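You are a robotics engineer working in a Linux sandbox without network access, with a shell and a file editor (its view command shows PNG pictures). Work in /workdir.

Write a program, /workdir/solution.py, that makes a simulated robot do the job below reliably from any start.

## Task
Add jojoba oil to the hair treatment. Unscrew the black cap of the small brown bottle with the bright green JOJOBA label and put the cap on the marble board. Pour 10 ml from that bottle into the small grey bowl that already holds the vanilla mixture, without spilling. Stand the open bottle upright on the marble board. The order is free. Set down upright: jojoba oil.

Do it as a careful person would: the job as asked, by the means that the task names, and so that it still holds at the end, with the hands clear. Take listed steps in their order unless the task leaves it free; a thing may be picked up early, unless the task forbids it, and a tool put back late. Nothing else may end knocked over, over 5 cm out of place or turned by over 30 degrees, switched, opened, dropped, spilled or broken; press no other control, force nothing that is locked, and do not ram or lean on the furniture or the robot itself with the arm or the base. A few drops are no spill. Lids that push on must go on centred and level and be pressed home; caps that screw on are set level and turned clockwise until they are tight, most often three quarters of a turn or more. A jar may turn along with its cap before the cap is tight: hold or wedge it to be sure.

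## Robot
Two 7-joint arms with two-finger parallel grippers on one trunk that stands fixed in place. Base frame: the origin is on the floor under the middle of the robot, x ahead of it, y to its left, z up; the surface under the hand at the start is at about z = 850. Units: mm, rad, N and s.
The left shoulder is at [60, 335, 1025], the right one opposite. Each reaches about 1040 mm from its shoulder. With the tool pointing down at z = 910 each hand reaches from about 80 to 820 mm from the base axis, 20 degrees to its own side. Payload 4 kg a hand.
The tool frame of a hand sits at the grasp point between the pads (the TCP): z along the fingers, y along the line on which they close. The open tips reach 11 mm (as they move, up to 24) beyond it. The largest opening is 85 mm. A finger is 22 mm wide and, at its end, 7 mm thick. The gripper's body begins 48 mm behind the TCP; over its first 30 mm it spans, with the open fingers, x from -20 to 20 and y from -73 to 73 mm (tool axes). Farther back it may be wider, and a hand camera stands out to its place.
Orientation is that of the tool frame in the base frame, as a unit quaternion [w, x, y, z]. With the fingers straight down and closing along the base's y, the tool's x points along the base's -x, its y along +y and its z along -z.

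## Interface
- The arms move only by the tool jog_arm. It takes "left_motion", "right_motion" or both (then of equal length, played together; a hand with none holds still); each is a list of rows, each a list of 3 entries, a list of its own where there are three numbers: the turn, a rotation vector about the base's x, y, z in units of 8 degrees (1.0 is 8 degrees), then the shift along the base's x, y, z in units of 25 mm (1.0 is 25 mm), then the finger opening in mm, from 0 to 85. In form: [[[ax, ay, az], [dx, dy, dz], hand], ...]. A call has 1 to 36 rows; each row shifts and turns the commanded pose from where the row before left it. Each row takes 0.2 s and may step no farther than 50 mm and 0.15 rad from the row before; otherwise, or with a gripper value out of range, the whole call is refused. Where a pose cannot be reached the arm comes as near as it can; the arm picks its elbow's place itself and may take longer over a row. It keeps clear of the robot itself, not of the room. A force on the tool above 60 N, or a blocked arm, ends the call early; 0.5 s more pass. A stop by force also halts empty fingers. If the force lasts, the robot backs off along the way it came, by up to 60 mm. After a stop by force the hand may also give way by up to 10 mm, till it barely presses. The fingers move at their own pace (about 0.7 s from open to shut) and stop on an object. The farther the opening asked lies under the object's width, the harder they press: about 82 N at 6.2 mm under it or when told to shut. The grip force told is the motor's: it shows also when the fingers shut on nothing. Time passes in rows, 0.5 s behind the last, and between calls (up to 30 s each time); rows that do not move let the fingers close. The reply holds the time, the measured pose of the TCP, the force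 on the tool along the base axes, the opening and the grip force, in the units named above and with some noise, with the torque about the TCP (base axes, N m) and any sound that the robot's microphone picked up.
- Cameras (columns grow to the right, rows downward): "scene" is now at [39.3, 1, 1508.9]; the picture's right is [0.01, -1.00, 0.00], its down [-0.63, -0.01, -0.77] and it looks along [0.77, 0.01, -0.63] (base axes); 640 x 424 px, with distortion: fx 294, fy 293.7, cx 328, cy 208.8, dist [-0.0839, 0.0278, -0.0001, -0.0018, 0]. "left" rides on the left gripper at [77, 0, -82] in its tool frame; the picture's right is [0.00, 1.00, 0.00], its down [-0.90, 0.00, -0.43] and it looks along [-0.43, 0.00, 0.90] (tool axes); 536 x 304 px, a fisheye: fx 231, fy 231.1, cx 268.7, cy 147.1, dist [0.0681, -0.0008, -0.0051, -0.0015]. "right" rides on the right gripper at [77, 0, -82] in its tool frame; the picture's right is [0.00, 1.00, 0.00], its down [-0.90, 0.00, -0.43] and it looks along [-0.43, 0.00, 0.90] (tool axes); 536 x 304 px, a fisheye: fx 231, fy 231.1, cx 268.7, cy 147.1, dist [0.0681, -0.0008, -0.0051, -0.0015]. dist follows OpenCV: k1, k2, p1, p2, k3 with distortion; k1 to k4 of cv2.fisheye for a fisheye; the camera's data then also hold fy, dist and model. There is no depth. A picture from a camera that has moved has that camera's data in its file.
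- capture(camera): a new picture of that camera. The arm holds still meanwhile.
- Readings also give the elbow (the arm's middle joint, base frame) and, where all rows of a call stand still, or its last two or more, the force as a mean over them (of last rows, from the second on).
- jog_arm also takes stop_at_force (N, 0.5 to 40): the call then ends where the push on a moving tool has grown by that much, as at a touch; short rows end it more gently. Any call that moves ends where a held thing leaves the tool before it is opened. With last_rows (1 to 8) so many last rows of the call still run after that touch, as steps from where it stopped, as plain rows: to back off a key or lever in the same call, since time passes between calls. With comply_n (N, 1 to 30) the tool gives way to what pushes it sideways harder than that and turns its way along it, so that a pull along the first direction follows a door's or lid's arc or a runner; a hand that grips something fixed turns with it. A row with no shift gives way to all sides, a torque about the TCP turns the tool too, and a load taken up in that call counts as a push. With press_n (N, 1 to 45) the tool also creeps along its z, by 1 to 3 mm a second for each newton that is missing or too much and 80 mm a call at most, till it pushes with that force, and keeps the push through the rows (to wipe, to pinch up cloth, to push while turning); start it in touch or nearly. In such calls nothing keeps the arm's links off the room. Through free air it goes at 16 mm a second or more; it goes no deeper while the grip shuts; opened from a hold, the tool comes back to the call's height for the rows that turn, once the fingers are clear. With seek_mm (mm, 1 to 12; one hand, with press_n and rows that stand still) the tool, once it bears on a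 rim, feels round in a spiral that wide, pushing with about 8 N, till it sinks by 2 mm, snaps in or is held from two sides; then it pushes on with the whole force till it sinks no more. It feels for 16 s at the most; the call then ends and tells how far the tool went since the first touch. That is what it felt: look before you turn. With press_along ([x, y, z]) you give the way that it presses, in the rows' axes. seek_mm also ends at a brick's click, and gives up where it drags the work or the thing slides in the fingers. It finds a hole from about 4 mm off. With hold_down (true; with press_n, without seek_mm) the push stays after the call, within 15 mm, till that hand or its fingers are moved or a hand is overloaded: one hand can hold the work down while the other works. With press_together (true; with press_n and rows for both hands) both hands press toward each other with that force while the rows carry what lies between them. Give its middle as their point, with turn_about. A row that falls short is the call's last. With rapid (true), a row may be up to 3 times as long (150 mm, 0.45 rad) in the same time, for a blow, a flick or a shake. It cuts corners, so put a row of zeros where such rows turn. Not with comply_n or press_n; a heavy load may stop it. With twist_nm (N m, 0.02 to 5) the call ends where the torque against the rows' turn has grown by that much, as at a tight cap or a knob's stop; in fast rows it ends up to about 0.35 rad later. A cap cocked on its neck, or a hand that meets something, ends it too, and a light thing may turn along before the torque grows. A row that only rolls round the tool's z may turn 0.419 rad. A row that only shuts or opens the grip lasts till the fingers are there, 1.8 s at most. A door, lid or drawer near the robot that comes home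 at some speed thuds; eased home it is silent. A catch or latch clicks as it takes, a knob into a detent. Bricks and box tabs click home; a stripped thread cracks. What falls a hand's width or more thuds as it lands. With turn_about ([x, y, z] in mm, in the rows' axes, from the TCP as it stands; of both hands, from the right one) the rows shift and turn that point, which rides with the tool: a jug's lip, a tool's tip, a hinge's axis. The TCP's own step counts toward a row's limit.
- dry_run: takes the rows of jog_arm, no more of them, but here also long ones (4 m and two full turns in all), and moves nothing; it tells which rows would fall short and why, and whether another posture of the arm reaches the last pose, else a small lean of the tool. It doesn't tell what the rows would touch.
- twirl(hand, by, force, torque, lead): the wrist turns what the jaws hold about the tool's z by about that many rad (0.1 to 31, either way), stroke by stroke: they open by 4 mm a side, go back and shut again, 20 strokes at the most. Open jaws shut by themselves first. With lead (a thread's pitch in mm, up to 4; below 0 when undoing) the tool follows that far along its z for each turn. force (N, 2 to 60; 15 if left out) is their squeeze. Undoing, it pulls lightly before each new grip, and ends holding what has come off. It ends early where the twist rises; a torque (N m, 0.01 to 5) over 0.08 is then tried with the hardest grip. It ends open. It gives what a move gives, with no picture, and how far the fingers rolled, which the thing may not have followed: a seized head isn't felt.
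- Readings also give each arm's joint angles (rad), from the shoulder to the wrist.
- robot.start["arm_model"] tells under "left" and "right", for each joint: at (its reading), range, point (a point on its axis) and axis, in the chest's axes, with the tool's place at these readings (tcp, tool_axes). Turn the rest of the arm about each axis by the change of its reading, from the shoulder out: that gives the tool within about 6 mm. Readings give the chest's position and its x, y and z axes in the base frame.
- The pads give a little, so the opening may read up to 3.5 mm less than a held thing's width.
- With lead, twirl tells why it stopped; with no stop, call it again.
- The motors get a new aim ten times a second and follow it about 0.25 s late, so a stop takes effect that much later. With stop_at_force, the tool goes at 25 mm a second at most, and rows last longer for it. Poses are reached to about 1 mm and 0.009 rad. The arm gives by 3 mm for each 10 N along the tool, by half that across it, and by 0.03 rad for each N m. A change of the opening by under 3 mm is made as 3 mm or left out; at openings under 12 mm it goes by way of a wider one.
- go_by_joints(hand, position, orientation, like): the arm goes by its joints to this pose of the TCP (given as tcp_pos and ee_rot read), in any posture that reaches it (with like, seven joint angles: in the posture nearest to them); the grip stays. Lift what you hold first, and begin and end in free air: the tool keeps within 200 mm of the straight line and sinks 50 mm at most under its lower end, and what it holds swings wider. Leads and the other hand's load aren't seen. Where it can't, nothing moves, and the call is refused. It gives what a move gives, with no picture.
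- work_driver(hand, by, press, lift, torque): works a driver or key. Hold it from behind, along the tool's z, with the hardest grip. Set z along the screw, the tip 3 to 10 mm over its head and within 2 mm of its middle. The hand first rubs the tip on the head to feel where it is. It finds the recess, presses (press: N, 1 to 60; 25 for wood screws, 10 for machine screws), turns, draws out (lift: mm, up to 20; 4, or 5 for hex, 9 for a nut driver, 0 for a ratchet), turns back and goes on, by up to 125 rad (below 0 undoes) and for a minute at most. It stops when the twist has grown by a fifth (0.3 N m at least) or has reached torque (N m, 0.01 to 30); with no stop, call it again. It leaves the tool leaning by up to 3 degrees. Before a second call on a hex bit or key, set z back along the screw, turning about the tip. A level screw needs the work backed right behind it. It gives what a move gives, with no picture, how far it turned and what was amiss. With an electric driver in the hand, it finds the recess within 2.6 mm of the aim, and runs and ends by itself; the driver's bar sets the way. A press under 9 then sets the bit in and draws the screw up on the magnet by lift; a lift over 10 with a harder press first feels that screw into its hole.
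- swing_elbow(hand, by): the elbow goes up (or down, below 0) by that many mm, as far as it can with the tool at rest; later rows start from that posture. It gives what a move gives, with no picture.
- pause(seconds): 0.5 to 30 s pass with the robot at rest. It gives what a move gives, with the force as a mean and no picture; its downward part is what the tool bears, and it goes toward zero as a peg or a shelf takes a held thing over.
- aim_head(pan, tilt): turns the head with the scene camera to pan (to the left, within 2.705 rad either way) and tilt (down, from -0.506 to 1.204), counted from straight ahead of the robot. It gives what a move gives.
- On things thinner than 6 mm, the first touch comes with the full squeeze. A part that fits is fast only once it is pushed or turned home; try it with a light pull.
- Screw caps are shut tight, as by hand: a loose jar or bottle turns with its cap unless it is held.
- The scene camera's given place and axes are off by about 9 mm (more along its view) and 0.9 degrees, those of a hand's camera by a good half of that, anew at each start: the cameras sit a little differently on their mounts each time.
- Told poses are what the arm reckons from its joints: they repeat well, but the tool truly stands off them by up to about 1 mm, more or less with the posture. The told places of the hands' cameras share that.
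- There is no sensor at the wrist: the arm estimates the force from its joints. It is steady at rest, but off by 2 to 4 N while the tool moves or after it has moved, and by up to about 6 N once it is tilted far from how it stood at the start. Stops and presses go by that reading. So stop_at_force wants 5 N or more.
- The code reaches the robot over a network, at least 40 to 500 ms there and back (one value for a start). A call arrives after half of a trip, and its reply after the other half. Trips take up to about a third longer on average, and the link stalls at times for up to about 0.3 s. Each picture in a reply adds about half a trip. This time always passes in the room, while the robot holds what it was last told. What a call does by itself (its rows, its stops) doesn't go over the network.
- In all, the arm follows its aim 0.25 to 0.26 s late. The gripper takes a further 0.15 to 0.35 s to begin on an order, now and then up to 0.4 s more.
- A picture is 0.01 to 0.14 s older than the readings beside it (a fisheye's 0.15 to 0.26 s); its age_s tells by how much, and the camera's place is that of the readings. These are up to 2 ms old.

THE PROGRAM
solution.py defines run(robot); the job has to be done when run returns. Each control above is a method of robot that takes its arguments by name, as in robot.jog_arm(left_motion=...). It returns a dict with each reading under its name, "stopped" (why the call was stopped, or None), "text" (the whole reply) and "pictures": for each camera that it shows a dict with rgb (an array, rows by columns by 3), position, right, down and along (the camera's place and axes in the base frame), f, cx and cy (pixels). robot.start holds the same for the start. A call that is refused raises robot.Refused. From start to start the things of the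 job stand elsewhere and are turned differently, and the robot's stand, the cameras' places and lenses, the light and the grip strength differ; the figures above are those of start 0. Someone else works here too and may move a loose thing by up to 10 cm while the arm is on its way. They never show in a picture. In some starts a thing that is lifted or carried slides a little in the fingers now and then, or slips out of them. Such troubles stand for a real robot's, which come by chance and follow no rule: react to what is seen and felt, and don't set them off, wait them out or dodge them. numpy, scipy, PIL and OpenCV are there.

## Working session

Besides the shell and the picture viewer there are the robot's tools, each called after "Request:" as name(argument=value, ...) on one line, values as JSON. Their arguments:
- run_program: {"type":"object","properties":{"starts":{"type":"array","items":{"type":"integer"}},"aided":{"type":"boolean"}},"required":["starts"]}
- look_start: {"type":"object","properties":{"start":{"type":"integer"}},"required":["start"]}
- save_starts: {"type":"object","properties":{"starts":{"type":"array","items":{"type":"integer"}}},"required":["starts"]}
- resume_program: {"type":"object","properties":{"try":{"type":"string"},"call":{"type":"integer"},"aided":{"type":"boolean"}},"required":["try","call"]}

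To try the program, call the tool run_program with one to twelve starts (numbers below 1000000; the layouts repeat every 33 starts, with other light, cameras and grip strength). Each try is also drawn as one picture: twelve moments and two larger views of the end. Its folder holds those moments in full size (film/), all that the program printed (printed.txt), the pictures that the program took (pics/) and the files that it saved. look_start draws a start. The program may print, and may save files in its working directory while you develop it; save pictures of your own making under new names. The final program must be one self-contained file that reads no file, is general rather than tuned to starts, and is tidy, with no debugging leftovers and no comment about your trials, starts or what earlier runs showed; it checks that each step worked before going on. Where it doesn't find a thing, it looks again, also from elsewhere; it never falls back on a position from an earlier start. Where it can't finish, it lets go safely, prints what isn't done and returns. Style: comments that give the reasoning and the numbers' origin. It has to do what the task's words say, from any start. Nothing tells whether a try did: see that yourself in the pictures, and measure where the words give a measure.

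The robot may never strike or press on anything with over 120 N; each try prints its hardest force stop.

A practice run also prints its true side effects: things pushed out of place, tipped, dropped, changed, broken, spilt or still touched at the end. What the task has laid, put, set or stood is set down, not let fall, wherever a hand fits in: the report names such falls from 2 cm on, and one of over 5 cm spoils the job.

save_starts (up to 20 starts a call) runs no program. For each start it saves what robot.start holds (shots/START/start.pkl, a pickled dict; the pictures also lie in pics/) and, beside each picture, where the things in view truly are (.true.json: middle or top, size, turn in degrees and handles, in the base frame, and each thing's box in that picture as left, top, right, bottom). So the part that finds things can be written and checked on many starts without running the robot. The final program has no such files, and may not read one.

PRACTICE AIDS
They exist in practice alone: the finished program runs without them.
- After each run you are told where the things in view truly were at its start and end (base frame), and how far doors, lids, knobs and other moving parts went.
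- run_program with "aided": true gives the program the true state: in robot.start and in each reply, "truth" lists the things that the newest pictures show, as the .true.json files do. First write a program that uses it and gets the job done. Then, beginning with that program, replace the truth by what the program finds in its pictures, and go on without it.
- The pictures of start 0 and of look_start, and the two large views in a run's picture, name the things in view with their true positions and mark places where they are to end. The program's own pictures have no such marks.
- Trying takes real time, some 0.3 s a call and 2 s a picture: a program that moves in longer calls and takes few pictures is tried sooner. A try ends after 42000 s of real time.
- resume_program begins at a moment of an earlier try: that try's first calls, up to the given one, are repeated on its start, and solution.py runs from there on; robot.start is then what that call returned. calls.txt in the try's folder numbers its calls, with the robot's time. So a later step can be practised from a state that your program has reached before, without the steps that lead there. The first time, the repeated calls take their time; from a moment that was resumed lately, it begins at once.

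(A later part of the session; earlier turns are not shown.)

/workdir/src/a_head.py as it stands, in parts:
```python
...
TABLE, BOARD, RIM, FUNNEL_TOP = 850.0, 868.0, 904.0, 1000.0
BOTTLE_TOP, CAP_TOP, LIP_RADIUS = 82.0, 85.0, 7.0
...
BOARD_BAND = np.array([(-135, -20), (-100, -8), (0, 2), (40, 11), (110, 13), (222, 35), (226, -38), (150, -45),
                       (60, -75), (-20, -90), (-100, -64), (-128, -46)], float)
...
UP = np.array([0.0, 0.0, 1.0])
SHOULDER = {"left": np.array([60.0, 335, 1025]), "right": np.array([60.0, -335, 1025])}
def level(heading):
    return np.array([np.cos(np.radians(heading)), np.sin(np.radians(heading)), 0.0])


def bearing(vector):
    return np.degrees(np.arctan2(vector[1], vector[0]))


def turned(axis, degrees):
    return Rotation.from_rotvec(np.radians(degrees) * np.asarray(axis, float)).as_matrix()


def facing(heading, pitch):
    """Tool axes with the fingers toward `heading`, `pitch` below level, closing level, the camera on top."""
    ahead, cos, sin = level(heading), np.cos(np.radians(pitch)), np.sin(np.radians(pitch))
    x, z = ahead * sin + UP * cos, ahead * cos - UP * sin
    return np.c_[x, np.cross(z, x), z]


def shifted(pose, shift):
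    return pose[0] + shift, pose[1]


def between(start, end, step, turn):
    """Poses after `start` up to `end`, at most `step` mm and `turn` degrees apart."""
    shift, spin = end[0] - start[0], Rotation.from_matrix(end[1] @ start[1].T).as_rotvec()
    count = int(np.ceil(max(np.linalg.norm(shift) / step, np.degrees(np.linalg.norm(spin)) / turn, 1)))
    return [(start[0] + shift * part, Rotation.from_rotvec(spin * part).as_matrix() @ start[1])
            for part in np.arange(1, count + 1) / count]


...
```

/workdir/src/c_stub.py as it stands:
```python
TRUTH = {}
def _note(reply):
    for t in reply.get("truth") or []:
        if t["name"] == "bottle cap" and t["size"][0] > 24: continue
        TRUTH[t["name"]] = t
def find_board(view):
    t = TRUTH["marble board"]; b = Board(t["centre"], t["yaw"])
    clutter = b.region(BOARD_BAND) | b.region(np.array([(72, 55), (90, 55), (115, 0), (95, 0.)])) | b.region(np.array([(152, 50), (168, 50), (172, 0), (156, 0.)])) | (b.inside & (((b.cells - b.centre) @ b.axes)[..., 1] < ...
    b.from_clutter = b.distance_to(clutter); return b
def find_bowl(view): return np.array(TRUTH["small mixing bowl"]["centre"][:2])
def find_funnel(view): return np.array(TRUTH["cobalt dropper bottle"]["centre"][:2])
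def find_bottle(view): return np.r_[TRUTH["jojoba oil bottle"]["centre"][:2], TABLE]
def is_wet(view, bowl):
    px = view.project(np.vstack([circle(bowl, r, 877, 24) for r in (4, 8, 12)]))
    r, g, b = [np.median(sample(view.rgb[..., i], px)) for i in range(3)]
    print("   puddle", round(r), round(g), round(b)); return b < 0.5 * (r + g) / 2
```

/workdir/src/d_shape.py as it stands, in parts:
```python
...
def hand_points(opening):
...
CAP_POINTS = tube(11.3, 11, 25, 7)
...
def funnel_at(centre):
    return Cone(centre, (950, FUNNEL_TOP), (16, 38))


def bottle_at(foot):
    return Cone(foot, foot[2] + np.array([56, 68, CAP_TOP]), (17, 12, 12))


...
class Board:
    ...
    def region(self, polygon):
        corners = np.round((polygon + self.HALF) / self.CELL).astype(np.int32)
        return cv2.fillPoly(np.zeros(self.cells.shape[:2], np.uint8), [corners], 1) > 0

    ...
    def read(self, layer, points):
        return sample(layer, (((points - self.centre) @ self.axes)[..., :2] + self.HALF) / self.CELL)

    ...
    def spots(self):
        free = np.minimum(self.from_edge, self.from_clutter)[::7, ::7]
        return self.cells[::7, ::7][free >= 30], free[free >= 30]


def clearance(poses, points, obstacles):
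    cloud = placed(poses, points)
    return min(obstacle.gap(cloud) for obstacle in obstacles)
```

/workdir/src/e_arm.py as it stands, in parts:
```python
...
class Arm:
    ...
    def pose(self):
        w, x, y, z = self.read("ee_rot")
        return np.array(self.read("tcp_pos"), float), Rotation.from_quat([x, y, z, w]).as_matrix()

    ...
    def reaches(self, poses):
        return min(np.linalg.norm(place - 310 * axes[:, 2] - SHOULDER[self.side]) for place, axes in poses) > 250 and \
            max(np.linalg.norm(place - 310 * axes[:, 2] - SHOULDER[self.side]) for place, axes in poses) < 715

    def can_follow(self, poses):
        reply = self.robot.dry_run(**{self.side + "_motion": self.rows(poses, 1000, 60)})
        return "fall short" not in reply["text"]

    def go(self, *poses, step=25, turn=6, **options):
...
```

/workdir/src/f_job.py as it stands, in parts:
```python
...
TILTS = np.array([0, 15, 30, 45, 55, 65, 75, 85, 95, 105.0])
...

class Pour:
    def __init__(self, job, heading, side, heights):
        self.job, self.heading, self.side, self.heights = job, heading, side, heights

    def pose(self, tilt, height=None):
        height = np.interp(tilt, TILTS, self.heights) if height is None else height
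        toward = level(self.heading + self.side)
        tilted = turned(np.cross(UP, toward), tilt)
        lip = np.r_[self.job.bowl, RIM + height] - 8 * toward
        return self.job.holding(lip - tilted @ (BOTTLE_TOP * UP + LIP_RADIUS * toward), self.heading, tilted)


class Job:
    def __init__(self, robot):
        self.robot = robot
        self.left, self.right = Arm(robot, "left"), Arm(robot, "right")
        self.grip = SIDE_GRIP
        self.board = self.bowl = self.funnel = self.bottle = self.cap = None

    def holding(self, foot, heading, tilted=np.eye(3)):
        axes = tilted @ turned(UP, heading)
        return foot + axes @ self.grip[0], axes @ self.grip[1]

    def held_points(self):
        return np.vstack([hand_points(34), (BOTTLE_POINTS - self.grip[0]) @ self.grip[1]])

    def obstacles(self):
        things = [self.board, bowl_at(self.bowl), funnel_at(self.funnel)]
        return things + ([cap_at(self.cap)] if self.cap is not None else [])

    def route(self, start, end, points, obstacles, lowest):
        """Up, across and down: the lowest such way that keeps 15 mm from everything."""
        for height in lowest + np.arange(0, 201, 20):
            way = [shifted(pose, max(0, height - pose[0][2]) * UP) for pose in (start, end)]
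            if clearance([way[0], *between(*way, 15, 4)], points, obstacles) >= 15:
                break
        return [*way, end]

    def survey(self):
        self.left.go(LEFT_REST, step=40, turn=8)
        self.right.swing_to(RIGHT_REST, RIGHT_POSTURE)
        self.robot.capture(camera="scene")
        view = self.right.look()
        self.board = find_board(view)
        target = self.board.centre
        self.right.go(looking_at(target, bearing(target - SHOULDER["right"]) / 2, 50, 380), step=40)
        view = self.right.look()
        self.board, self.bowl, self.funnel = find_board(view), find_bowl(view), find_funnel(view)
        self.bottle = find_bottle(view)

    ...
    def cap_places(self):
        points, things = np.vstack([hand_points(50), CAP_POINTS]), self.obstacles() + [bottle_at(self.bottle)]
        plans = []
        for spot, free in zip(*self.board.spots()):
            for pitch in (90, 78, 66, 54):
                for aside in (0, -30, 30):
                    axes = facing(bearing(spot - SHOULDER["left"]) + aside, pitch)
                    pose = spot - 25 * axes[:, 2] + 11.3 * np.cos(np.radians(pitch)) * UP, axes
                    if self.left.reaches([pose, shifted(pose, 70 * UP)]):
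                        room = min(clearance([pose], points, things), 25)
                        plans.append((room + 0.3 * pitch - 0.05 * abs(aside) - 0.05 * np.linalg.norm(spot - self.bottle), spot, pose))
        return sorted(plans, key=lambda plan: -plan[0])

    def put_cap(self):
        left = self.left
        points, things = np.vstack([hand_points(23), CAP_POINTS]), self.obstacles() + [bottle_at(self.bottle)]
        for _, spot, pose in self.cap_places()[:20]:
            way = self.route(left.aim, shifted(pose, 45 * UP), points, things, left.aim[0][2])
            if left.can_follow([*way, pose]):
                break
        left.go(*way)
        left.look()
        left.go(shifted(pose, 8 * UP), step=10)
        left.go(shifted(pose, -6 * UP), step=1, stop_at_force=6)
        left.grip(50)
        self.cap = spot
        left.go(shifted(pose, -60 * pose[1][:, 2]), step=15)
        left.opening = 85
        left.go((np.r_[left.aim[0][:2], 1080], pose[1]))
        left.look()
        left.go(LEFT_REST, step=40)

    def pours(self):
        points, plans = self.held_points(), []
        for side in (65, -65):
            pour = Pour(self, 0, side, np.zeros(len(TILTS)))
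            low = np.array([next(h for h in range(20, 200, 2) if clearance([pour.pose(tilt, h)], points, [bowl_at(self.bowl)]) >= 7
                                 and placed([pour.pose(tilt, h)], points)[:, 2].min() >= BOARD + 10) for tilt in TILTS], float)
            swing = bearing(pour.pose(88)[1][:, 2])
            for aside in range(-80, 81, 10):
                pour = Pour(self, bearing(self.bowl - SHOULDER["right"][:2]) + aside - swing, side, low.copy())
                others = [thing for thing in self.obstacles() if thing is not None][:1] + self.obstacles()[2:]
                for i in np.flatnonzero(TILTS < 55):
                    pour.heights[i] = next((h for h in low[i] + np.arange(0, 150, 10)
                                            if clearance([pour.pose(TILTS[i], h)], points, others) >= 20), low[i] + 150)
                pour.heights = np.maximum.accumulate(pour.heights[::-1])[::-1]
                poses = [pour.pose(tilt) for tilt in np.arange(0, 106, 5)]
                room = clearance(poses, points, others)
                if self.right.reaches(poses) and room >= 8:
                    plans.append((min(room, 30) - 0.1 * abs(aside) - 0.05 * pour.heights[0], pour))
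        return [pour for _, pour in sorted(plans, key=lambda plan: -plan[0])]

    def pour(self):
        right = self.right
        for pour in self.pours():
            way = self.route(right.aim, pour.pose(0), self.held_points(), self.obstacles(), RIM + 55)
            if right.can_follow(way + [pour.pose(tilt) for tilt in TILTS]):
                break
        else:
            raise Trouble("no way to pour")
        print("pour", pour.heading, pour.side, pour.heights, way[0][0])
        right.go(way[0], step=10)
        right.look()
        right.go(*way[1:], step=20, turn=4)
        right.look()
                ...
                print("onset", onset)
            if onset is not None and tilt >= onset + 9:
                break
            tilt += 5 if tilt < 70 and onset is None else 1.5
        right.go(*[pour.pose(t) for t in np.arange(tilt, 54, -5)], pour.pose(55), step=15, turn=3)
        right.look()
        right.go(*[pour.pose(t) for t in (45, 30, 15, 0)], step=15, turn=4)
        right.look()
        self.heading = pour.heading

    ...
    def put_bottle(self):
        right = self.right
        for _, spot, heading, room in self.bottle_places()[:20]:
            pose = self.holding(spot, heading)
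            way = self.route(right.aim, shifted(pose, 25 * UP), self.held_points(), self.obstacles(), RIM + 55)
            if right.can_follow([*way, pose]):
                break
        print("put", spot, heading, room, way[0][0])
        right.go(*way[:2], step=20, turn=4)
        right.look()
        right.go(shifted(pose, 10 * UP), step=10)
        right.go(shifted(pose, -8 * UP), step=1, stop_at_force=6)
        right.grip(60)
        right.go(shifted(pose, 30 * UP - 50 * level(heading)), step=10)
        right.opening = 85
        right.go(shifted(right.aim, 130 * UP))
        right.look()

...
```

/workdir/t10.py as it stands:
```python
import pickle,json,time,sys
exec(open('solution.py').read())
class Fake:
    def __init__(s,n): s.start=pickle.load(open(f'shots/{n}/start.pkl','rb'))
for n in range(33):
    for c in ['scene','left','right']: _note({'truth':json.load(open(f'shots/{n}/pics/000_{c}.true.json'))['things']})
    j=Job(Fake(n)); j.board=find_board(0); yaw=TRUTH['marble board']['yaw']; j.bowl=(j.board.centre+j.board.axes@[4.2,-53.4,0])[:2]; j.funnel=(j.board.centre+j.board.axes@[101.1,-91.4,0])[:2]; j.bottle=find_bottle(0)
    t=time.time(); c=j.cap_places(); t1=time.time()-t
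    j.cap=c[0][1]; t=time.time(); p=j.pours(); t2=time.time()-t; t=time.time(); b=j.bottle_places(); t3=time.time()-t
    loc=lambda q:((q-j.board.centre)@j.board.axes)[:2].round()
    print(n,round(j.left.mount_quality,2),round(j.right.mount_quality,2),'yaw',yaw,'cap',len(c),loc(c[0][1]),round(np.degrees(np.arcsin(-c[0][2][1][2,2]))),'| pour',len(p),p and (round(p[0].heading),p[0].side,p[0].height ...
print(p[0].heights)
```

```bash
cd /workdir && python3 - <<'E'
import re
s=open('src/f_job.py').read()
a=s.index("    def route("); b=s.index("    def survey(")
s=s[:a]+'''    def route(self, arm, end, points, obstacles, lift):
        """Up, across and down to `end`: the lowest such way that keeps 15 mm from everything, or None."""
        rises = range(0, 201, 25)
        for first, last in sorted(((a, b) for a in rises for b in rises), key=sum):
            way = [shifted(arm.aim, (lift + first) * UP), shifted(end, last * UP)]
            poses = [way[0], *between(*way, 15, 4)]
            if arm.reaches(poses) and clearance(poses, points, obstacles) >= 15:
                return [*way, end]
        return None

'''+s[b:]
s=s.replace("for pitch in (90, 78, 66, 54):","for pitch in (90, 80, 70, 62, 56, 50, 46):")
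s=s.replace("if self.left.reaches([pose, shifted(pose, 70 * UP)]):","if self.left.reaches([pose, shifted(pose, 30 * UP)]):")
s=s.replace("plans.append((room + 0.3 * pitch - 0.05 * abs(aside) - 0.05 * np.linalg.norm(spot - self.bottle), spot, pose))","plans.append((room + 0.3 * pitch + 0.3 * min(free, 40) - 0.05 * abs(aside) - 0.03 * np.linalg.norm(spot - self.bottle), spot, pose))")
s=s.replace("""            way = self.route(left.aim, shifted(pose, 45 * UP), points, things, left.aim[0][2])
            if left.can_follow([*way, pose]):""","""            way = self.route(left, shifted(pose, 30 * UP), points, things, 0)
            if way and left.can_follow([*way, pose]):""")
s=s.replace("left.go((np.r_[left.aim[0][:2], 1080], pose[1]))","left.go(shifted(pose, -170 * pose[1][:, 2]))")
s=s.replace(">= BOARD + 10) for tilt",">= BOARD + 36) for tilt")
s=s.replace("""            way = self.route(right.aim, pour.pose(0), self.held_points(), self.obstacles(), RIM + 55)
            if right.can_follow(""","""            way = self.route(right, pour.pose(0), self.held_points(), self.obstacles(), 60)
            if way and right.can_follow(""")
s=s.replace("""            way = self.route(right.aim, shifted(pose, 25 * UP), self.held_points(), self.obstacles(), RIM + 55)
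            if right.can_follow(""","""            way = self.route(right, shifted(pose, 40 * UP), self.held_points(), self.obstacles(), 10)
            if way and right.can_follow(""")
s=s.replace("right.go(*way[:2], step=20, turn=4)","right.go(*way, step=20, turn=4)")
open('src/f_job.py','w').write(s)
s=open('src/e_arm.py').read()
s=s.replace("< 715","< 725"); open('src/e_arm.py','w').write(s)
s=open('src/d_shape.py').read()
s=s.replace("free >= 30","free >= 25").replace("[::7, ::7]","[::6, ::6]"); open('src/d_shape.py','w').write(s)
s=open('src/c_stub.py').read()
s=s.replace("clutter = b.region(BOARD_BAND) |","clutter = b.region(np.array([(-35, -20), (0, -10), (220, -10), (180, -130), (-30, -90.)])) |").replace(" | (b.inside & (((b.cells - b.centre) @ b.axes)[..., 1] < -30))",""); open('src/c_stub.py','w').write(s)
s=open('t10.py').read()
s=s.replace("    loc=lambda","""    j.left.aim=(j.bottle+130*UP,facing(-40,90)); r1=j.route(j.left,shifted(c[0][2],30*UP),np.vstack([hand_points(23), CAP_POINTS]),j.obstacles()[:3]+[bottle_at(j.bottle)],0)
    j.right.aim=j.holding(j.bottle,10); r2=j.route(j.right,p[0].pose(0),j.held_points(),j.obstacles(),60)
    j.right.aim=p[0].pose(0); r3=j.route(j.right,shifted(j.holding(*b[0][1:3]),40*UP),j.held_points(),j.obstacles(),10)
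    print([r and (round(r[0][0][2]),round(r[1][0][2])) for r in (r1,r2,r3)],end=' ')
    loc=lambda""").replace("round(j.left.mount_quality,2),round(j.right.mount_quality,2),","").replace("p[0].heights[0])","int(p[0].heights[0]))")
open('t10.py','w').write(s)
E
cat > build.sh <<'E'
#!/bin/bash
# build.sh stub|dev|final
cd /workdir/src
case $1 in
 stub) cat a_head.py b_view.py c_stub.py d_shape.py e_arm.py f_job.py z_dev.py;;
 dev) cat a_head.py b_view.py c_find.py d_shape.py e_arm.py f_job.py z_dev.py $2;;
 final) cat a_head.py b_view.py c_find.py d_shape.py e_arm.py f_job.py;;
esac > ../solution.py
E
chmod +x build.sh; ./build.sh stub; python3 t10.py
```

```text
[(980, 925), (947, 959), (969, 945)] 0 yaw -102.0 cap 487 [-104.   -8.] 62 | pour 3 (-53, -65, 100) | put 1250 [-116.   64.] 2 19 [0.2 0.3 1.7]
[(980, 950), (947, 959), (969, 1020)] 1 yaw 22.0 cap 2303 [ 4. 88.] 80 | pour 23 (50, 65, 100) | put 1230 [-92.  -8.] -25 33 [0.5 0.2 1.7]
[(980, 950), (947, 959), (969, 945)] 2 yaw 91.0 cap 1529 [ 4. 52.] 70 | pour 16 (53, 65, 100) | put 1253 [-92.   4.] 13 28 [0.4 0.2 1.7]
[(980, 925), (947, 959), (969, 945)] 3 yaw -13.0 cap 1073 [-116.   52.] 70 | pour 20 (-45, -65, 100) | put 1537 [-92. -20.] 6 22 [0.3 0.2 2. ]
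[(980, 950), (947, 959), (969, 970)] 4 yaw 23.0 cap 1540 [-32. 100.] 70 | pour 23 (44, 65, 100) | put 1317 [-92.  -8.] -33 31 [0.3 0.2 1.7]
[(980, 950), (947, 959), (969, 945)] 5 yaw 101.0 cap 1948 [16. 64.] 80 | pour 16 (58, 65, 100) | put 1211 [-92.   4.] 18 25 [0.4 0.2 1.6]
[(980, 925), (947, 959), (969, 945)] 6 yaw -94.0 cap 499 [-104.   -8.] 62 | pour 2 (-40, -65, 100) | put 1114 [-128.   52.] 21 19 [0.2 0.3 1.5]
[(980, 925), (947, 959), (969, 945)] 7 yaw -61.0 cap 972 [-104.   -8.] 70 | pour 9 (-36, -65, 100) | put 1308 [-68.  88.] -27 26 [0.3 0.2 1.7]
[(980, 925), (947, 959), (969, 945)] 8 yaw -91.0 cap 982 [-104.   -8.] 70 | pour 2 (-45, -65, 100) | put 1040 [-116.   64.] 10 20 [0.3 0.2 1.4]
[(1005, 925), (947, 959), (969, 970)] 9 yaw 24.0 cap 1756 [-56. 112.] 80 | pour 24 (48, 65, 100) | put 1397 [-92.  -8.] -28 32 [0.4 0.2 1.9]
[(980, 925), (947, 959), (969, 945)] 10 yaw 94.0 cap 975 [-8. 88.] 62 | pour 14 (54, 65, 100) | put 1580 [-92.   4.] 0 22 [0.3 0.2 2.1]
[(980, 948), (947, 959), (969, 1145)] 11 yaw -3.0 cap 3073 [-68. 100.] 90 | pour 15 (-39, -65, 100) | put 1179 [-92.  52.] 63 22 [0.6 0.2 1.6]
[(1105, 1000), (1047, 1034), (969, 945)] 12 yaw 179.0 cap 1691 [28. 76.] 70 | pour 4 (79, 65, 100) | put 1559 [-68.  88.] 24 23 [0.4 0.3 2.1]
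[(1080, 925), (1047, 1034), (969, 945)] 13 yaw -171.0 cap 2252 [-8. 52.] 80 | pour 3 (115, 65, 100) | put 1558 [-104.   64.] 32 23 [0.5 0.3 2.2]
[(980, 924), (947, 959), (969, 945)] 14 yaw -79.0 cap 28 [-92. -20.] 50 | pour 2 (-31, -65, 100) | put 448 [-116.   52.] 6 19 [0.2 0.3 0.7]
[(980, 973), (947, 959), (969, 945)] 15 yaw -7.0 cap 2718 [-56. 100.] 90 | pour 22 (-35, -65, 100) | put 1408 [-92.  -8.] -11 41 [0.6 0.2 2. ]
[(1005, 925), (947, 959), (969, 945)] 16 yaw -87.0 cap 837 [-104.   -8.] 70 | pour 3 (-39, -65, 100) | put 1132 [-116.   64.] 23 19 [0.3 0.3 1.7]
[(980, 925), (947, 959), (969, 945)] 17 yaw -88.0 cap 530 [-104.   -8.] 62 | pour 1 (-33, -65, 100) | put 690 [-128.   52.] 28 19 [0.2 0.3 1. ]
[(980, 950), (947, 959), (969, 970)] 18 yaw 7.0 cap 2091 [-68. 100.] 80 | pour 23 (50, 65, 100) | put 1424 [-92.  -8.] -21 39 [0.4 0.2 2. ]
[(980, 950), (947, 959), (969, 970)] 19 yaw 9.0 cap 2004 [-68. 100.] 80 | pour 22 (52, 65, 100) | put 1521 [-92.  -8.] -5 40 [0.4 0.2 2.2]
[(1005, 925), (947, 959), (969, 945)] 20 yaw 93.0 cap 1680 [  4. 100.] 80 | pour 12 (54, 65, 100) | put 1564 [-92.   4.] 11 26 [0.4 0.2 2.3]
[(980, 925), (947, 959), (969, 945)] 21 yaw 89.0 cap 1369 [ 4. 88.] 70 | pour 16 (55, 65, 100) | put 1518 [-92.   4.] 2 24 [0.4 0.2 2.2]
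[(980, 948), (947, 959), (969, 945)] 22 yaw 79.0 cap 2790 [ 4. 88.] 90 | pour 15 (73, 65, 100) | put 1550 [-92.  -8.] 23 31 [0.6 0.2 2.2]
[(1005, 925), (947, 959), (969, 945)] 23 yaw -90.0 cap 1659 [-104.   -8.] 80 | pour 3 (-35, -65, 100) | put 1276 [-116.   64.] 11 20 [0.4 0.3 1.8]
[(1005, 925), (947, 959), (969, 970)] 24 yaw 6.0 cap 1692 [-128.   64.] 80 | pour 22 (49, 65, 100) | put 1540 [-92.  -8.] 22 24 [0.4 0.2 2.2]
[(980, 948), (947, 959), (969, 945)] 25 yaw -18.0 cap 2129 [-140.   64.] 90 | pour 18 (-34, -65, 100) | put 1522 [-92.  -8.] 20 25 [0.5 0.2 2.2]
[(1005, 923), (947, 959), (969, 945)] 26 yaw 89.0 cap 2659 [ 4. 88.] 90 | pour 11 (75, 65, 100) | put 1378 [-92.  -8.] 25 26 [0.5 0.2 2. ]Traceback (most recent call last):
  File "/workdir/t10.py", line 11, in <module>
    j.right.aim=j.holding(j.bottle,10); r2=j.route(j.right,p[0].pose(0),j.held_points(),j.obstacles(),60)
                                                           ~^^^
IndexError: list index out of range
```

```bash
cd /workdir && python3 - <<'E'
s=open('src/f_job.py').read()
a=s.index("class Pour:"); b=s.index("class Job:")
s=s[:a]+'''class Pour:
    def __init__(self, job, heading, side, heights):
        self.job, self.heading, self.side, self.heights = job, heading, side, heights
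        straight = bearing(job.bowl - SHOULDER["right"][:2])
        self.upright_heading = np.clip(heading, straight - 55, straight + 55)

    def pose(self, tilt, height=None):
        height = np.interp(tilt, TILTS, self.heights) if height is None else height
        heading = np.interp(tilt, (0, 55), (self.upright_heading, self.heading))
        toward = level(heading + self.side)
        tilted = turned(np.cross(UP, toward), tilt)
        lip = np.r_[self.job.bowl, RIM + height] - 8 * toward
        return self.job.holding(lip - tilted @ (BOTTLE_TOP * UP + LIP_RADIUS * toward), heading, tilted)


'''+s[b:]
s=s.replace("for aside in range(-80, 81, 10):","for aside in range(-80, 81, 5):").replace("self.heading = pour.heading","self.heading = pour.upright_heading").replace("pour.heights[0], pour))","pour.heights[0], pour)); pour.room = room")
open('src/f_job.py','w').write(s)
E
./build.sh stub; sed -i 's/int(p\[0\].heights\[0\]))/int(p[0].heights[0]),round(p[0].room))/; s/^for n in range(33)/for n in (0,6,8,12,13,14,16,17,23,27,29,31,32)/' t10.py; python3 t10.py
```

```text
[(980, 925), (947, 959), (969, 945)] 0 yaw -102.0 cap 487 [-104.   -8.] 62 | pour 10 (-53, -65, 100, 13) | put 1250 [-116.   64.] 2 19 [0.2 0.6 1.9]
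[(980, 925), (947, 959), (969, 945)] 6 yaw -94.0 cap 499 [-104.   -8.] 62 | pour 9 (-45, -65, 100, 13) | put 1114 [-128.   52.] 21 19 [0.2 0.5 1.7]
[(980, 925), (947, 959), (969, 945)] 8 yaw -91.0 cap 982 [-104.   -8.] 70 | pour 8 (-40, -65, 100, 13) | put 1040 [-116.   64.] 10 20 [0.3 0.6 1.6]
[(1105, 1000), (1047, 1034), (969, 945)] 12 yaw 179.0 cap 1691 [28. 76.] 70 | pour 12 (79, 65, 100, 11) | put 1559 [-68.  88.] 24 23 [0.4 0.5 2.3]
[(1080, 925), (1047, 1034), (969, 945)] 13 yaw -171.0 cap 2252 [-8. 52.] 80 | pour 11 (90, 65, 100, 11) | put 1558 [-104.   64.] 32 23 [0.5 0.6 2.3]
[(980, 924), (947, 959), (969, 945)] 14 yaw -79.0 cap 28 [-92. -20.] 50 | pour 3 (-31, -65, 100, 13) | put 448 [-116.   52.] 6 19 [0.2 0.5 0.7]
[(1005, 925), (947, 959), (969, 945)] 16 yaw -87.0 cap 837 [-104.   -8.] 70 | pour 10 (-39, -65, 100, 13) | put 1132 [-116.   64.] 23 19 [0.3 0.5 1.7]
[(980, 925), (947, 959), (969, 945)] 17 yaw -88.0 cap 530 [-104.   -8.] 62 | pour 5 (-38, -65, 100, 13) | put 690 [-128.   52.] 28 19 [0.2 0.5 1. ]
[(1005, 925), (947, 959), (969, 945)] 23 yaw -90.0 cap 1659 [-104.   -8.] 80 | pour 11 (-40, -65, 100, 13) | put 1276 [-116.   64.] 11 20 [0.4 0.5 1.9]
[(980, 950), (947, 984), (969, 945)] 27 yaw -98.0 cap 1249 [-104.    4.] 70 | pour 2 (-47, -65, 100, 13) | put 776 [-128.   64.] 16 19 [0.3 0.5 1.2]
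[(1005, 925), (947, 959), (969, 945)] 29 yaw -19.0 cap 669 [-140.   64.] 70 | pour 39 (-34, -65, 100, 12) | put 1424 [-92.  -8.] 9 30 [0.3 0.4 2.1]
[(1005, 923), (947, 959), (969, 945)] 31 yaw -4.0 cap 2148 [-140.   64.] 90 | pour 28 (-20, -65, 100, 12) | put 1140 [-92.  -8.] 27 28 [0.5 0.4 1.6]
[(980, 950), (947, 959), (969, 1020)] 32 yaw -96.0 cap 1950 [-104.   -8.] 80 | pour 15 (-48, -65, 100, 13) | put 1596 [-92.  64.] 96 25 [0.4 0.5 2.3]
[100. 100.  94.  78.  58.  50.  42.  30.  24.  22.]
```

```bash
cd /workdir && python3 - <<'E'
s=open('src/f_job.py').read()
s=s.replace("others = [thing for thing in self.obstacles() if thing is not None][:1] + self.obstacles()[2:]","others = [funnel_at(self.funnel)]")
s=s.replace("plans.append((min(room, 30) - 0.1 * abs(aside)","plans.append((min(room, 35) - 0.15 * abs(aside)")
open('src/f_job.py','w').write(s)
E
./build.sh stub; python3 t10.py | cut -d'|' -f2 | tr '\n' ';'
```

```text
 pour 10 (-68, -65, 90, 39) ; pour 9 (-60, -65, 90, 40) ; pour 8 (-55, -65, 90, 37) ; pour 12 (99, 65, 90, 36) ; pour 11 (110, 65, 90, 36) ; pour 3 (-31, -65, 90, 22) ; pour 10 (-54, -65, 90, 40) ; pour 5 (-48, -65, 90, 32) ; pour 11 (-55, -65, 90, 38) ; pour 2 (-47, -65, 90, 19) ; pour 40 (-44, -65, 90, 65) ; pour 29 (-25, -65, 90, 66) ; pour 15 (-58, -65, 90, 35) ;[90. 90. 84. 68. 58. 50. 42. 30. 24. 22.];
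```

Request:
run_program(starts=[1,14,12], aided=true)

```text
start 1: the program ran to its end; ended at 205 s after 117 calls; force stops 0; side effects: none; picture: runs/011_start1/film.png
truly, at the start (base frame, mm): jojoba oil bottle middle [600.0, 80.0, 891.0], turned -90.0 degrees; marble board middle [636.0, -248.0, 859.0], turned 22.0 degrees; small mixing bowl middle [659.0, -296.0, 886.0], turned 22.0 degrees; bottle cap middle [600.0, 80.0, 928.0], turned -90.0 degrees; funnel middle [768.0, -295.0, 963.0], turned 11.0 degrees; tablespoon measure middle [732.0, -209.0, 871.0], turned 138.0 degrees
truly, at the end (base frame, mm): jojoba oil bottle middle [551.0, -290.0, 909.0], turned -132.0 degrees; marble board middle [636.0, -248.0, 859.0], turned 22.0 degrees; small mixing bowl middle [659.0, -296.0, 886.0], turned 22.0 degrees; bottle cap middle [607.0, -164.0, 875.0], turned -45.0 degrees; funnel middle [768.0, -295.0, 963.0], turned 11.0 degrees; tablespoon measure middle [732.0, -209.0, 871.0], turned 138.0 degrees; cobalt dropper bottle middle [763.0, -296.0, 907.0], turned 22.0 degrees; dropper middle [788.0, -190.0, 876.0], turned 30.0 degrees; right bulb wall of the blue bottle middle [811.0, -234.0, 884.0], slid to -0.0 (shut 0.0, open 4.0); left bulb wall of the blue bottle middle [816.0, -231.0, 884.0], slid to -0.0 (shut 0.0, open 4.0); right table drawer middle [608.0, -450.0, 751.0], slid to 0.0 (shut 0.0, open 320.0); bottle cap middle [775.0, 340.0, 940.0], turned -72.0 degrees; teaspoon measure middle [758.0, -535.0, 852.0], turned -8.0 degrees; vanilla extract bottle middle [775.0, 340.0, 897.0], turned -72.0 degrees; left bulb wall of the serum bottle middle [741.0, 613.0, 948.0], slid to -0.0 (shut 0.0, open 4.0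)
truly, parts that move: left bulb wall of the serum bottle slides from 0 (shut) to 4 (open) mm: -0 at the start, -0 to -0 on the way, -0 at the end; right bulb wall of the serum bottle slides from 0 (shut) to 4 (open) mm: -0 at the start, -0 to -0 on the way, -0 at the end; right bulb wall of the blue bottle slides from 0 (shut) to 4 (open) mm: -0 at the start, -0 to -0 on the way, -0 at the end; right table drawer slides from 0 (shut) to 320 (open) mm: 0 at the start, 0 to 0 on the way, 0 at the end; left table drawer slides from 0 (shut) to 320 (open) mm: 0 at the start, 0 to 0 on the way, 0 at the end; left bulb wall of the blue bottle slides from 0 (shut) to 4 (open) mm: -0 at the start, -0 to -0 on the way, -0 at the end
9, 1.2] []
91 jog_arm pour:499 right t 165.3 [673.6, -348.0, 943.9] w 31.5 F [-0.7, 1.0, -0.5] q [0.2, 0.6, 0.4, 2.2, 0.5, -0.9, 1.2] []
93 jog_arm pour:498 right t 166.4 [674.3, -347.7, 944.4] w 31.5 F [1.0, 1.1, -1.3] q [0.2, 0.6, 0.5, 2.2, 0.4, -0.9, 1.2] []
94 jog_arm pour:499 right t 168.6 [674.2, -347.7, 944.3] w 31.5 F [1.2, 1.3, -1.4] q [0.2, 0.6, 0.5, 2.2, 0.4, -0.9, 1.2] []
96 jog_arm pour:498 right t 169.7 [673.3, -347.4, 944.2] w 31.5 F [-1.2, 1.8, -0.1] q [0.2, 0.6, 0.5, 2.2, 0.4, -0.9, 1.3] []
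97 jog_arm pour:499 right t 171.9 [673.5, -347.5, 944.5] w 31.5 F [-1.3, 1.4, 0.1] q [0.2, 0.6, 0.5, 2.2, 0.4, -0.9, 1.3] []
99 jog_arm pour:498 right t 173.0 [673.6, -347.3, 945.7] w 31.5 F [-0.5, 1.3, -0.7] q [0.2, 0.6, 0.5, 2.2, 0.4, -0.9, 1.3] []
100 jog_arm pour:499 right t 175.2 [673.7, -347.4, 945.6] w 31.5 F [-0.5, 1.2, -0.7] q [0.2, 0.6, 0.5, 2.2, 0.4, -0.9, 1.3] []
102 jog_arm pour:498 right t 176.2 [673.7, -347.3, 945.3] w 31.5 F [-1.4, 4.0, -0.9] q [0.3, 0.7, 0.5, 2.3, 0.3, -1.0, 1.3] []
103 jog_arm pour:499 right t 178.5 [673.7, -347.0, 945.3] w 31.5 F [-1.4, 4.0, -0.9] q [0.3, 0.7, 0.5, 2.3, 0.3, -1.0, 1.3] []
105 jog_arm pour:507 right t 182.5 [672.9, -345.8, 948.4] w 31.5 F [0.6, 1.7, -1.8] q [-0.2, 0.6, 0.2, 2.0, 1.1, -0.7, 0.4] []
107 jog_arm pour:509 right t 186.4 [659.3, -315.2, 952.8] w 31.5 F [-1.3, -1.0, 0.5] q [-0.5, 0.8, 0.0, 1.8, 1.6, -1.2, -0.6] []
put [ 553.69593813 -289.88127743  868.        ] -24.77826124479969 33.117182230842324 [ 660.43472598 -315.3588865   958.73616115]
110 jog_arm put_bottle:533 right t 194.1 [545.4, -287.3, 948.2] w 31.5 F [-2.0, 0.6, -0.3] q [0.7, 0.6, 0.1, 2.4, -1.1, -1.2, 0.1] []
112 jog_arm put_bottle:535 right t 195.6 [545.7, -287.2, 918.6] w 31.5 F [0.5, 1.6, 0.0] q [0.7, 0.7, 0.1, 2.4, -1.0, -1.2, -0.0] []
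113 jog_arm put_bottle:536 right t 199.9 [545.6, -287.5, 904.5] w 31.5 F [0.2, -0.2, 0.3] q [0.7, 0.8, 0.1, 2.4, -1.0, -1.2, -0.1] ["stopped in row 18 (right hand): the force on the tool changed by as much as was asked; the commanded pose now lies on the row's line, as far along as the tool got"]
114 jog_arm put_bottle:537 right t 201.3 [545.6, -287.5, 904.5] w 60.4 F [0.3, -0.1, -0.1] q [0.7, 0.8, 0.1, 2.4, -1.0, -1.2, -0.1] []
115 jog_arm put_bottle:538 right t 203.2 [500.1, -265.7, 934.3] w 60.4 F [1.7, 0.9, -1.8] q [0.8, 0.7, 0.0, 2.5, -1.2, -1.2, -0.0] []
116 jog_arm put_bottle:540 right t 205.2 [500.5, -265.9, 1064.4] w 85.1 F [-0.5, 0.4, -0.7] q [0.8, 0.2, 0.0, 2.4, -1.5, -1.1, 0.6] []

start 14: the program ran to its end; ended at 218 s after 114 calls; force stops 0; side effects: none; picture: runs/011_start14/film.png
truly, at the start (base frame, mm): jojoba oil bottle middle [600.0, 80.0, 891.0], turned -90.0 degrees; marble board middle [956.0, -97.0, 859.0], turned -79.0 degrees; small mixing bowl middle [905.0, -111.0, 886.0], turned -79.0 degrees; bottle cap middle [600.0, 80.0, 928.0], turned -90.0 degrees
truly, at the end (base frame, mm): jojoba oil bottle middle [976.0, 26.0, 909.0], turned -102.0 degrees; marble board middle [956.0, -97.0, 859.0], turned -79.0 degrees; small mixing bowl middle [905.0, -111.0, 886.0], turned -79.0 degrees; bottle cap middle [921.0, -15.0, 875.0], turned -34.0 degrees; funnel middle [887.0, -219.0, 963.0], turned -89.0 degrees; cobalt dropper bottle middle [887.0, -214.0, 907.0], turned -79.0 degrees; tablespoon measure middle [978.0, -199.0, 871.0], turned 38.0 degrees; bottle cap middle [1050.0, 280.0, 928.0], turned -90.0 degrees; lavender oil bottle middle [1050.0, 280.0, 892.0], turned -90.0 degrees; dropper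 middle [987.0, -257.0, 876.0], turned -70.0 degrees; right bulb wall of the blue bottle middle [939.0, -272.0, 884.0], slid to -0.0 (shut 0.0, open 4.0); hairbrush middle [1214.0, 60.0, 870.0], turned 88.0 degrees; bottle cap middle [775.0, 340.0, 940.0], turned -72.0 degrees; vanilla extract bottle middle [775.0, 340.0, 897.0], turned -72.0 degrees; bottle cap middle [830.0, 430.0, 925.0], turned -78.0 degrees; left bulb wall of the serum bottle middle [741.0, 612.0, 948.0], slid to -0.0 (shut 0.0, open 4.0)
truly, parts that move: left bulb wall of the serum bottle slides from 0 (shut) to 4 (open) mm: -0 at the start, -0 to -0 on the way, -0 at the end; right bulb wall of the serum bottle slides from 0 (shut) to 4 (open) mm: -0 at the start, -0 to -0 on the way, -0 at the end; left table drawer slides from 0 (shut) to 320 (open) mm: 0 at the start, 0 to 0 on the way, 0 at the end; right bulb wall of the blue bottle slides from 0 (shut) to 4 (open) mm: -0 at the start, -0 to -0 on the way, -0 at the end; left bulb wall of the blue bottle slides from 0 (shut) to 4 (open) mm: -0 at the start, -0 to -0 on the way, -0 at the end
, -0.3] q [0.3, 1.0, -0.2, 1.2, -0.9, -0.3, -0.6] []
87 jog_arm pour:498 right t 174.3 [903.7, -57.2, 944.5] w 31.8 F [-0.7, -0.7, 1.5] q [0.2, 1.0, -0.2, 1.2, -0.9, -0.3, -0.7] []
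88 jog_arm pour:499 right t 176.7 [904.0, -56.4, 944.3] w 31.8 F [-1.3, 0.7, 1.8] q [0.2, 1.0, -0.2, 1.2, -0.9, -0.3, -0.7] []
90 jog_arm pour:498 right t 178.1 [903.9, -56.3, 943.8] w 31.8 F [-2.7, -1.7, 0.0] q [0.2, 1.0, -0.3, 1.2, -0.8, -0.3, -0.7] []
91 jog_arm pour:499 right t 180.4 [904.0, -56.4, 944.0] w 31.8 F [-2.6, -1.4, 0.1] q [0.2, 1.0, -0.3, 1.2, -0.8, -0.3, -0.7] []
93 jog_arm pour:498 right t 182.2 [903.8, -56.3, 944.0] w 31.8 F [-1.9, 0.3, -0.8] q [0.2, 1.0, -0.3, 1.2, -0.8, -0.3, -0.7] []
94 jog_arm pour:499 right t 184.5 [903.9, -56.5, 944.2] w 31.8 F [-1.9, 0.2, -0.7] q [0.2, 1.0, -0.3, 1.2, -0.8, -0.3, -0.7] []
96 jog_arm pour:498 right t 185.9 [903.5, -56.7, 944.3] w 31.8 F [-1.2, 0.1, 0.3] q [0.2, 1.0, -0.4, 1.2, -0.7, -0.3, -0.8] []
97 jog_arm pour:499 right t 188.3 [903.5, -56.9, 944.7] w 31.8 F [-1.1, 0.1, 0.4] q [0.2, 1.0, -0.4, 1.2, -0.7, -0.3, -0.8] []
99 jog_arm pour:498 right t 189.7 [903.3, -56.9, 944.3] w 31.8 F [-0.3, -0.9, -1.2] q [0.1, 1.0, -0.4, 1.2, -0.7, -0.3, -0.8] []
100 jog_arm pour:499 right t 192.0 [903.3, -56.9, 944.9] w 31.8 F [-0.3, -1.4, -1.4] q [0.1, 1.0, -0.4, 1.2, -0.7, -0.3, -0.8] []
102 jog_arm pour:507 right t 196.5 [903.2, -58.9, 947.5] w 31.5 F [-1.7, -2.7, 1.2] q [0.9, 1.2, 1.2, 1.0, -1.1, 0.4, -1.0] []
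104 jog_arm pour:509 right t 200.7 [899.4, -92.2, 953.4] w 31.5 F [0.0, -1.3, 4.0] q [0.8, 1.5, 1.6, 0.6, -0.5, 0.9, -1.2] []
put [984.91077008  26.79082104 868.        ] 6.36359597694187 19.359275610519262 [900.19422771 -92.1923027  958.73616115]
107 jog_arm put_bottle:533 right t 205.6 [976.1, 26.8, 949.0] w 31.5 F [0.3, -1.9, 0.8] q [0.7, 1.4, 1.1, 0.6, -0.7, 0.2, -0.4] []
109 jog_arm put_bottle:535 right t 207.3 [976.4, 25.9, 919.2] w 31.5 F [-0.6, -1.6, 2.5] q [0.7, 1.4, 1.1, 0.6, -0.7, 0.2, -0.4] []
110 jog_arm put_bottle:536 right t 211.7 [976.8, 26.3, 903.8] w 31.5 F [-1.9, -1.5, 4.6] q [0.7, 1.5, 1.1, 0.6, -0.7, 0.2, -0.4] []
111 jog_arm put_bottle:537 right t 213.3 [976.7, 26.6, 901.0] w 60.5 F [-0.4, -2.3, 2.6] q [0.7, 1.5, 1.1, 0.6, -0.7, 0.2, -0.4] []
112 jog_arm put_bottle:538 right t 215.5 [926.4, 20.9, 938.5] w 60.5 F [-0.6, -2.1, 2.7] q [0.8, 1.2, 0.8, 0.9, -0.6, 0.0, -0.2] []
113 jog_arm put_bottle:540 right t 217.5 [927.0, 20.0, 1069.1] w 85.0 F [-2.0, -0.6, 1.1] q [0.8, 1.1, 0.9, 0.8, -0.7, 0.3, -0.2] []

start 12: the program ran to its end; ended at 125 s after 45 calls; force stops 0; side effects: none; picture: runs/011_start12/film.png
truly, at the start (base frame, mm): jojoba oil bottle middle [550.0, 130.0, 891.0], turned -90.0 degrees; marble board middle [659.0, -135.0, 859.0], turned 179.0 degrees; small mixing bowl middle [655.0, -81.0, 886.0], turned 179.0 degrees; funnel middle [554.0, -41.0, 963.0], turned 169.0 degrees; left bulb wall of the blue bottle middle [486.0, -81.0, 884.0], slid to -0.0 (shut 0.0, open 4.0); dropper middle [495.0, -130.0, 876.0], turned -172.0 degrees; cobalt dropper bottle middle [559.0, -42.0, 907.0], turned 179.0 degrees; tablespoon measure middle [554.0, -134.0, 871.0], turned -64.0 degrees; bottle cap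 middle [550.0, 130.0, 928.0], turned -90.0 degrees
truly, at the end (base frame, mm): jojoba oil bottle middle [561.0, 131.0, 891.0], turned -95.0 degrees; marble board middle [659.0, -135.0, 859.0], turned 179.0 degrees; small mixing bowl middle [655.0, -81.0, 886.0], turned 179.0 degrees; funnel middle [554.0, -41.0, 963.0], turned 169.0 degrees; cobalt dropper bottle middle [559.0, -42.0, 907.0], turned 179.0 degrees; right bulb wall of the blue bottle middle [491.0, -81.0, 884.0], slid to -0.0 (shut 0.0, open 4.0); left bulb wall of the blue bottle middle [486.0, -81.0, 884.0], slid to -0.0 (shut 0.0, open 4.0); tablespoon measure middle [554.0, -134.0, 871.0], turned -64.0 degrees; dropper middle [495.0, -130.0, 876.0], turned -172.0 degrees; left table drawer middle [559.0, 300.0, 751.0], slid to 0.0 (shut 0.0, open 320.0); bottle cap middle [725.0, 390.0, 940.0], turned -72.0 degrees; vanilla extract bottle middle [725.0, 390.0, 897.0], turned -72.0 degrees; bottle cap middle [632.0, -211.0, 875.0], turned -50.0 degrees; bottle cap middle [780.0, 480.0, 925.0], turned -78.0 degrees; rosemary oil bottle middle [780.0, 480.0, 889.0], turned -78.0 degrees; bottle cap middle [745.0, 565.0, 925.0], turned -65.0 degrees
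truly, parts that move: left bulb wall of the blue bottle slides from 0 (shut) to 4 (open) mm: -0 at the start, -0 to -0 on the way, -0 at the end; left table drawer slides from 0 (shut) to 320 (open) mm: 0 at the start, 0 to 0 on the way, 0 at the end; left bulb wall of the serum bottle slides from 0 (shut) to 4 (open) mm: -0 at the start, -0 to -0 on the way, -0 at the end; right bulb wall of the blue bottle slides from 0 (shut) to 4 (open) mm: -0 at the start, -0 to -0 on the way, -0 at the end; right table drawer slides from 0 (shut) to 320 (open) mm: 0 at the start, 0 to 0 on the way, 0 at the end
[-0.1, 0.8, -1.0, 1.3, 0.7, 1.4, -1.9] []
29 jog_arm unscrew:421 left t 87.5 [549.8, 130.0, 949.2] w 34.4 F [-1.6, -1.7, 1.7] q [-0.2, 1.0, -1.4, 1.3, 1.0, 1.6, -0.4] []
30 twirl unscrew:416 left t 96.0 [550.9, 129.5, 955.7] w 22.8 F [-0.1, -1.7, 0.7] q [-0.1, 0.8, -0.9, 1.3, 0.6, 1.4, -1.9] ['fingers rolled: -1.745', 'strokes: 2', 'stopped: it has come off its thread and is still held']
31 jog_arm unscrew:425 left t 97.8 [550.3, 129.8, 991.3] w 22.8 F [1.0, -1.1, 0.9] q [-0.1, 0.7, -0.9, 1.2, 0.6, 1.4, -1.9] []
32 jog_arm unscrew:426 left t 100.8 [550.5, 129.9, 990.3] w 22.8 F [0.0, -0.1, 0.7] q [-0.2, 0.9, -1.3, 1.2, 0.9, 1.6, -0.3] []
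35 jog_arm put_cap:449 left t 107.3 [623.4, -205.0, 924.8] w 22.8 F [0.3, -0.4, 1.4] q [0.5, 1.2, -1.1, 0.6, 1.1, 1.3, -0.3] []
37 jog_arm put_cap:451 left t 109.1 [622.7, -204.7, 903.2] w 22.8 F [-0.5, -1.4, 0.6] q [0.5, 1.2, -1.1, 0.7, 1.1, 1.3, -0.4] []
38 jog_arm put_cap:452 left t 112.7 [622.5, -205.4, 894.7] w 22.8 F [-1.1, -0.8, 5.8] q [0.5, 1.2, -1.1, 0.7, 1.1, 1.2, -0.4] []
39 jog_arm put_cap:453 left t 114.7 [622.6, -205.1, 894.6] w 50.8 F [0.2, -1.1, -0.8] q [0.5, 1.2, -1.1, 0.7, 1.1, 1.2, -0.4] []
40 jog_arm put_cap:455 left t 116.4 [608.1, -190.9, 951.5] w 50.4 F [-0.7, 1.1, -0.4] q [0.5, 1.1, -1.1, 0.7, 1.1, 1.3, -0.4] []
41 jog_arm put_cap:457 left t 118.2 [580.5, -164.5, 1056.1] w 85.2 F [-1.8, -1.0, 0.8] q [0.5, 1.0, -1.2, 0.7, 1.0, 1.5, -0.3] []
43 jog_arm put_cap:459 left t 122.3 [429.4, 360.4, 1151.0] w 85.2 F [-0.6, -2.5, 1.7] q [-1.0, 0.6, -1.7, 1.3, 0.6, 1.8, 0.3] []
pour 99.17779438640747 65 [90. 90. 84. 68. 58. 50. 42. 30. 24. 22.] [ 542.59666737  128.69459271 1021.73616115]
45 jog_arm pour:490 right t 125.3 [541.1, 128.6, 966.5] w 0.0 F [-0.1, 3.4, 1.0] q [1.4, 0.8, 0.4, 1.8, -1.3, -0.7, 0.5] ['stopped in row 9 (right hand): the held thing left the tool; the commanded pose is now the measured one']
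Traceback (most recent call last):
  File "solution.py", line 581, in run
    try: _run(r)
         ~~~~^^^
  File "solution.py", line 553, in run
    Job(robot).work()
    ~~~~~~~~~~~~~~~^^
  File "solution.py", line 548, in work
    self.pour()
    ~~~~~~~~~^^
  File "solution.py", line 490, in pour
    right.go(way[0], step=10)
    ~~~~~~~~^^^^^^^^^^^^^^^^^
  File "solution.py", line 301, in go
    raise Trouble(f"the {self.side} arm stopped: {stopped}")
<run_path>.Trouble: the right arm stopped: stopped in row 9 (right hand): the held thing left the tool; the commanded pose is now the measured one
```

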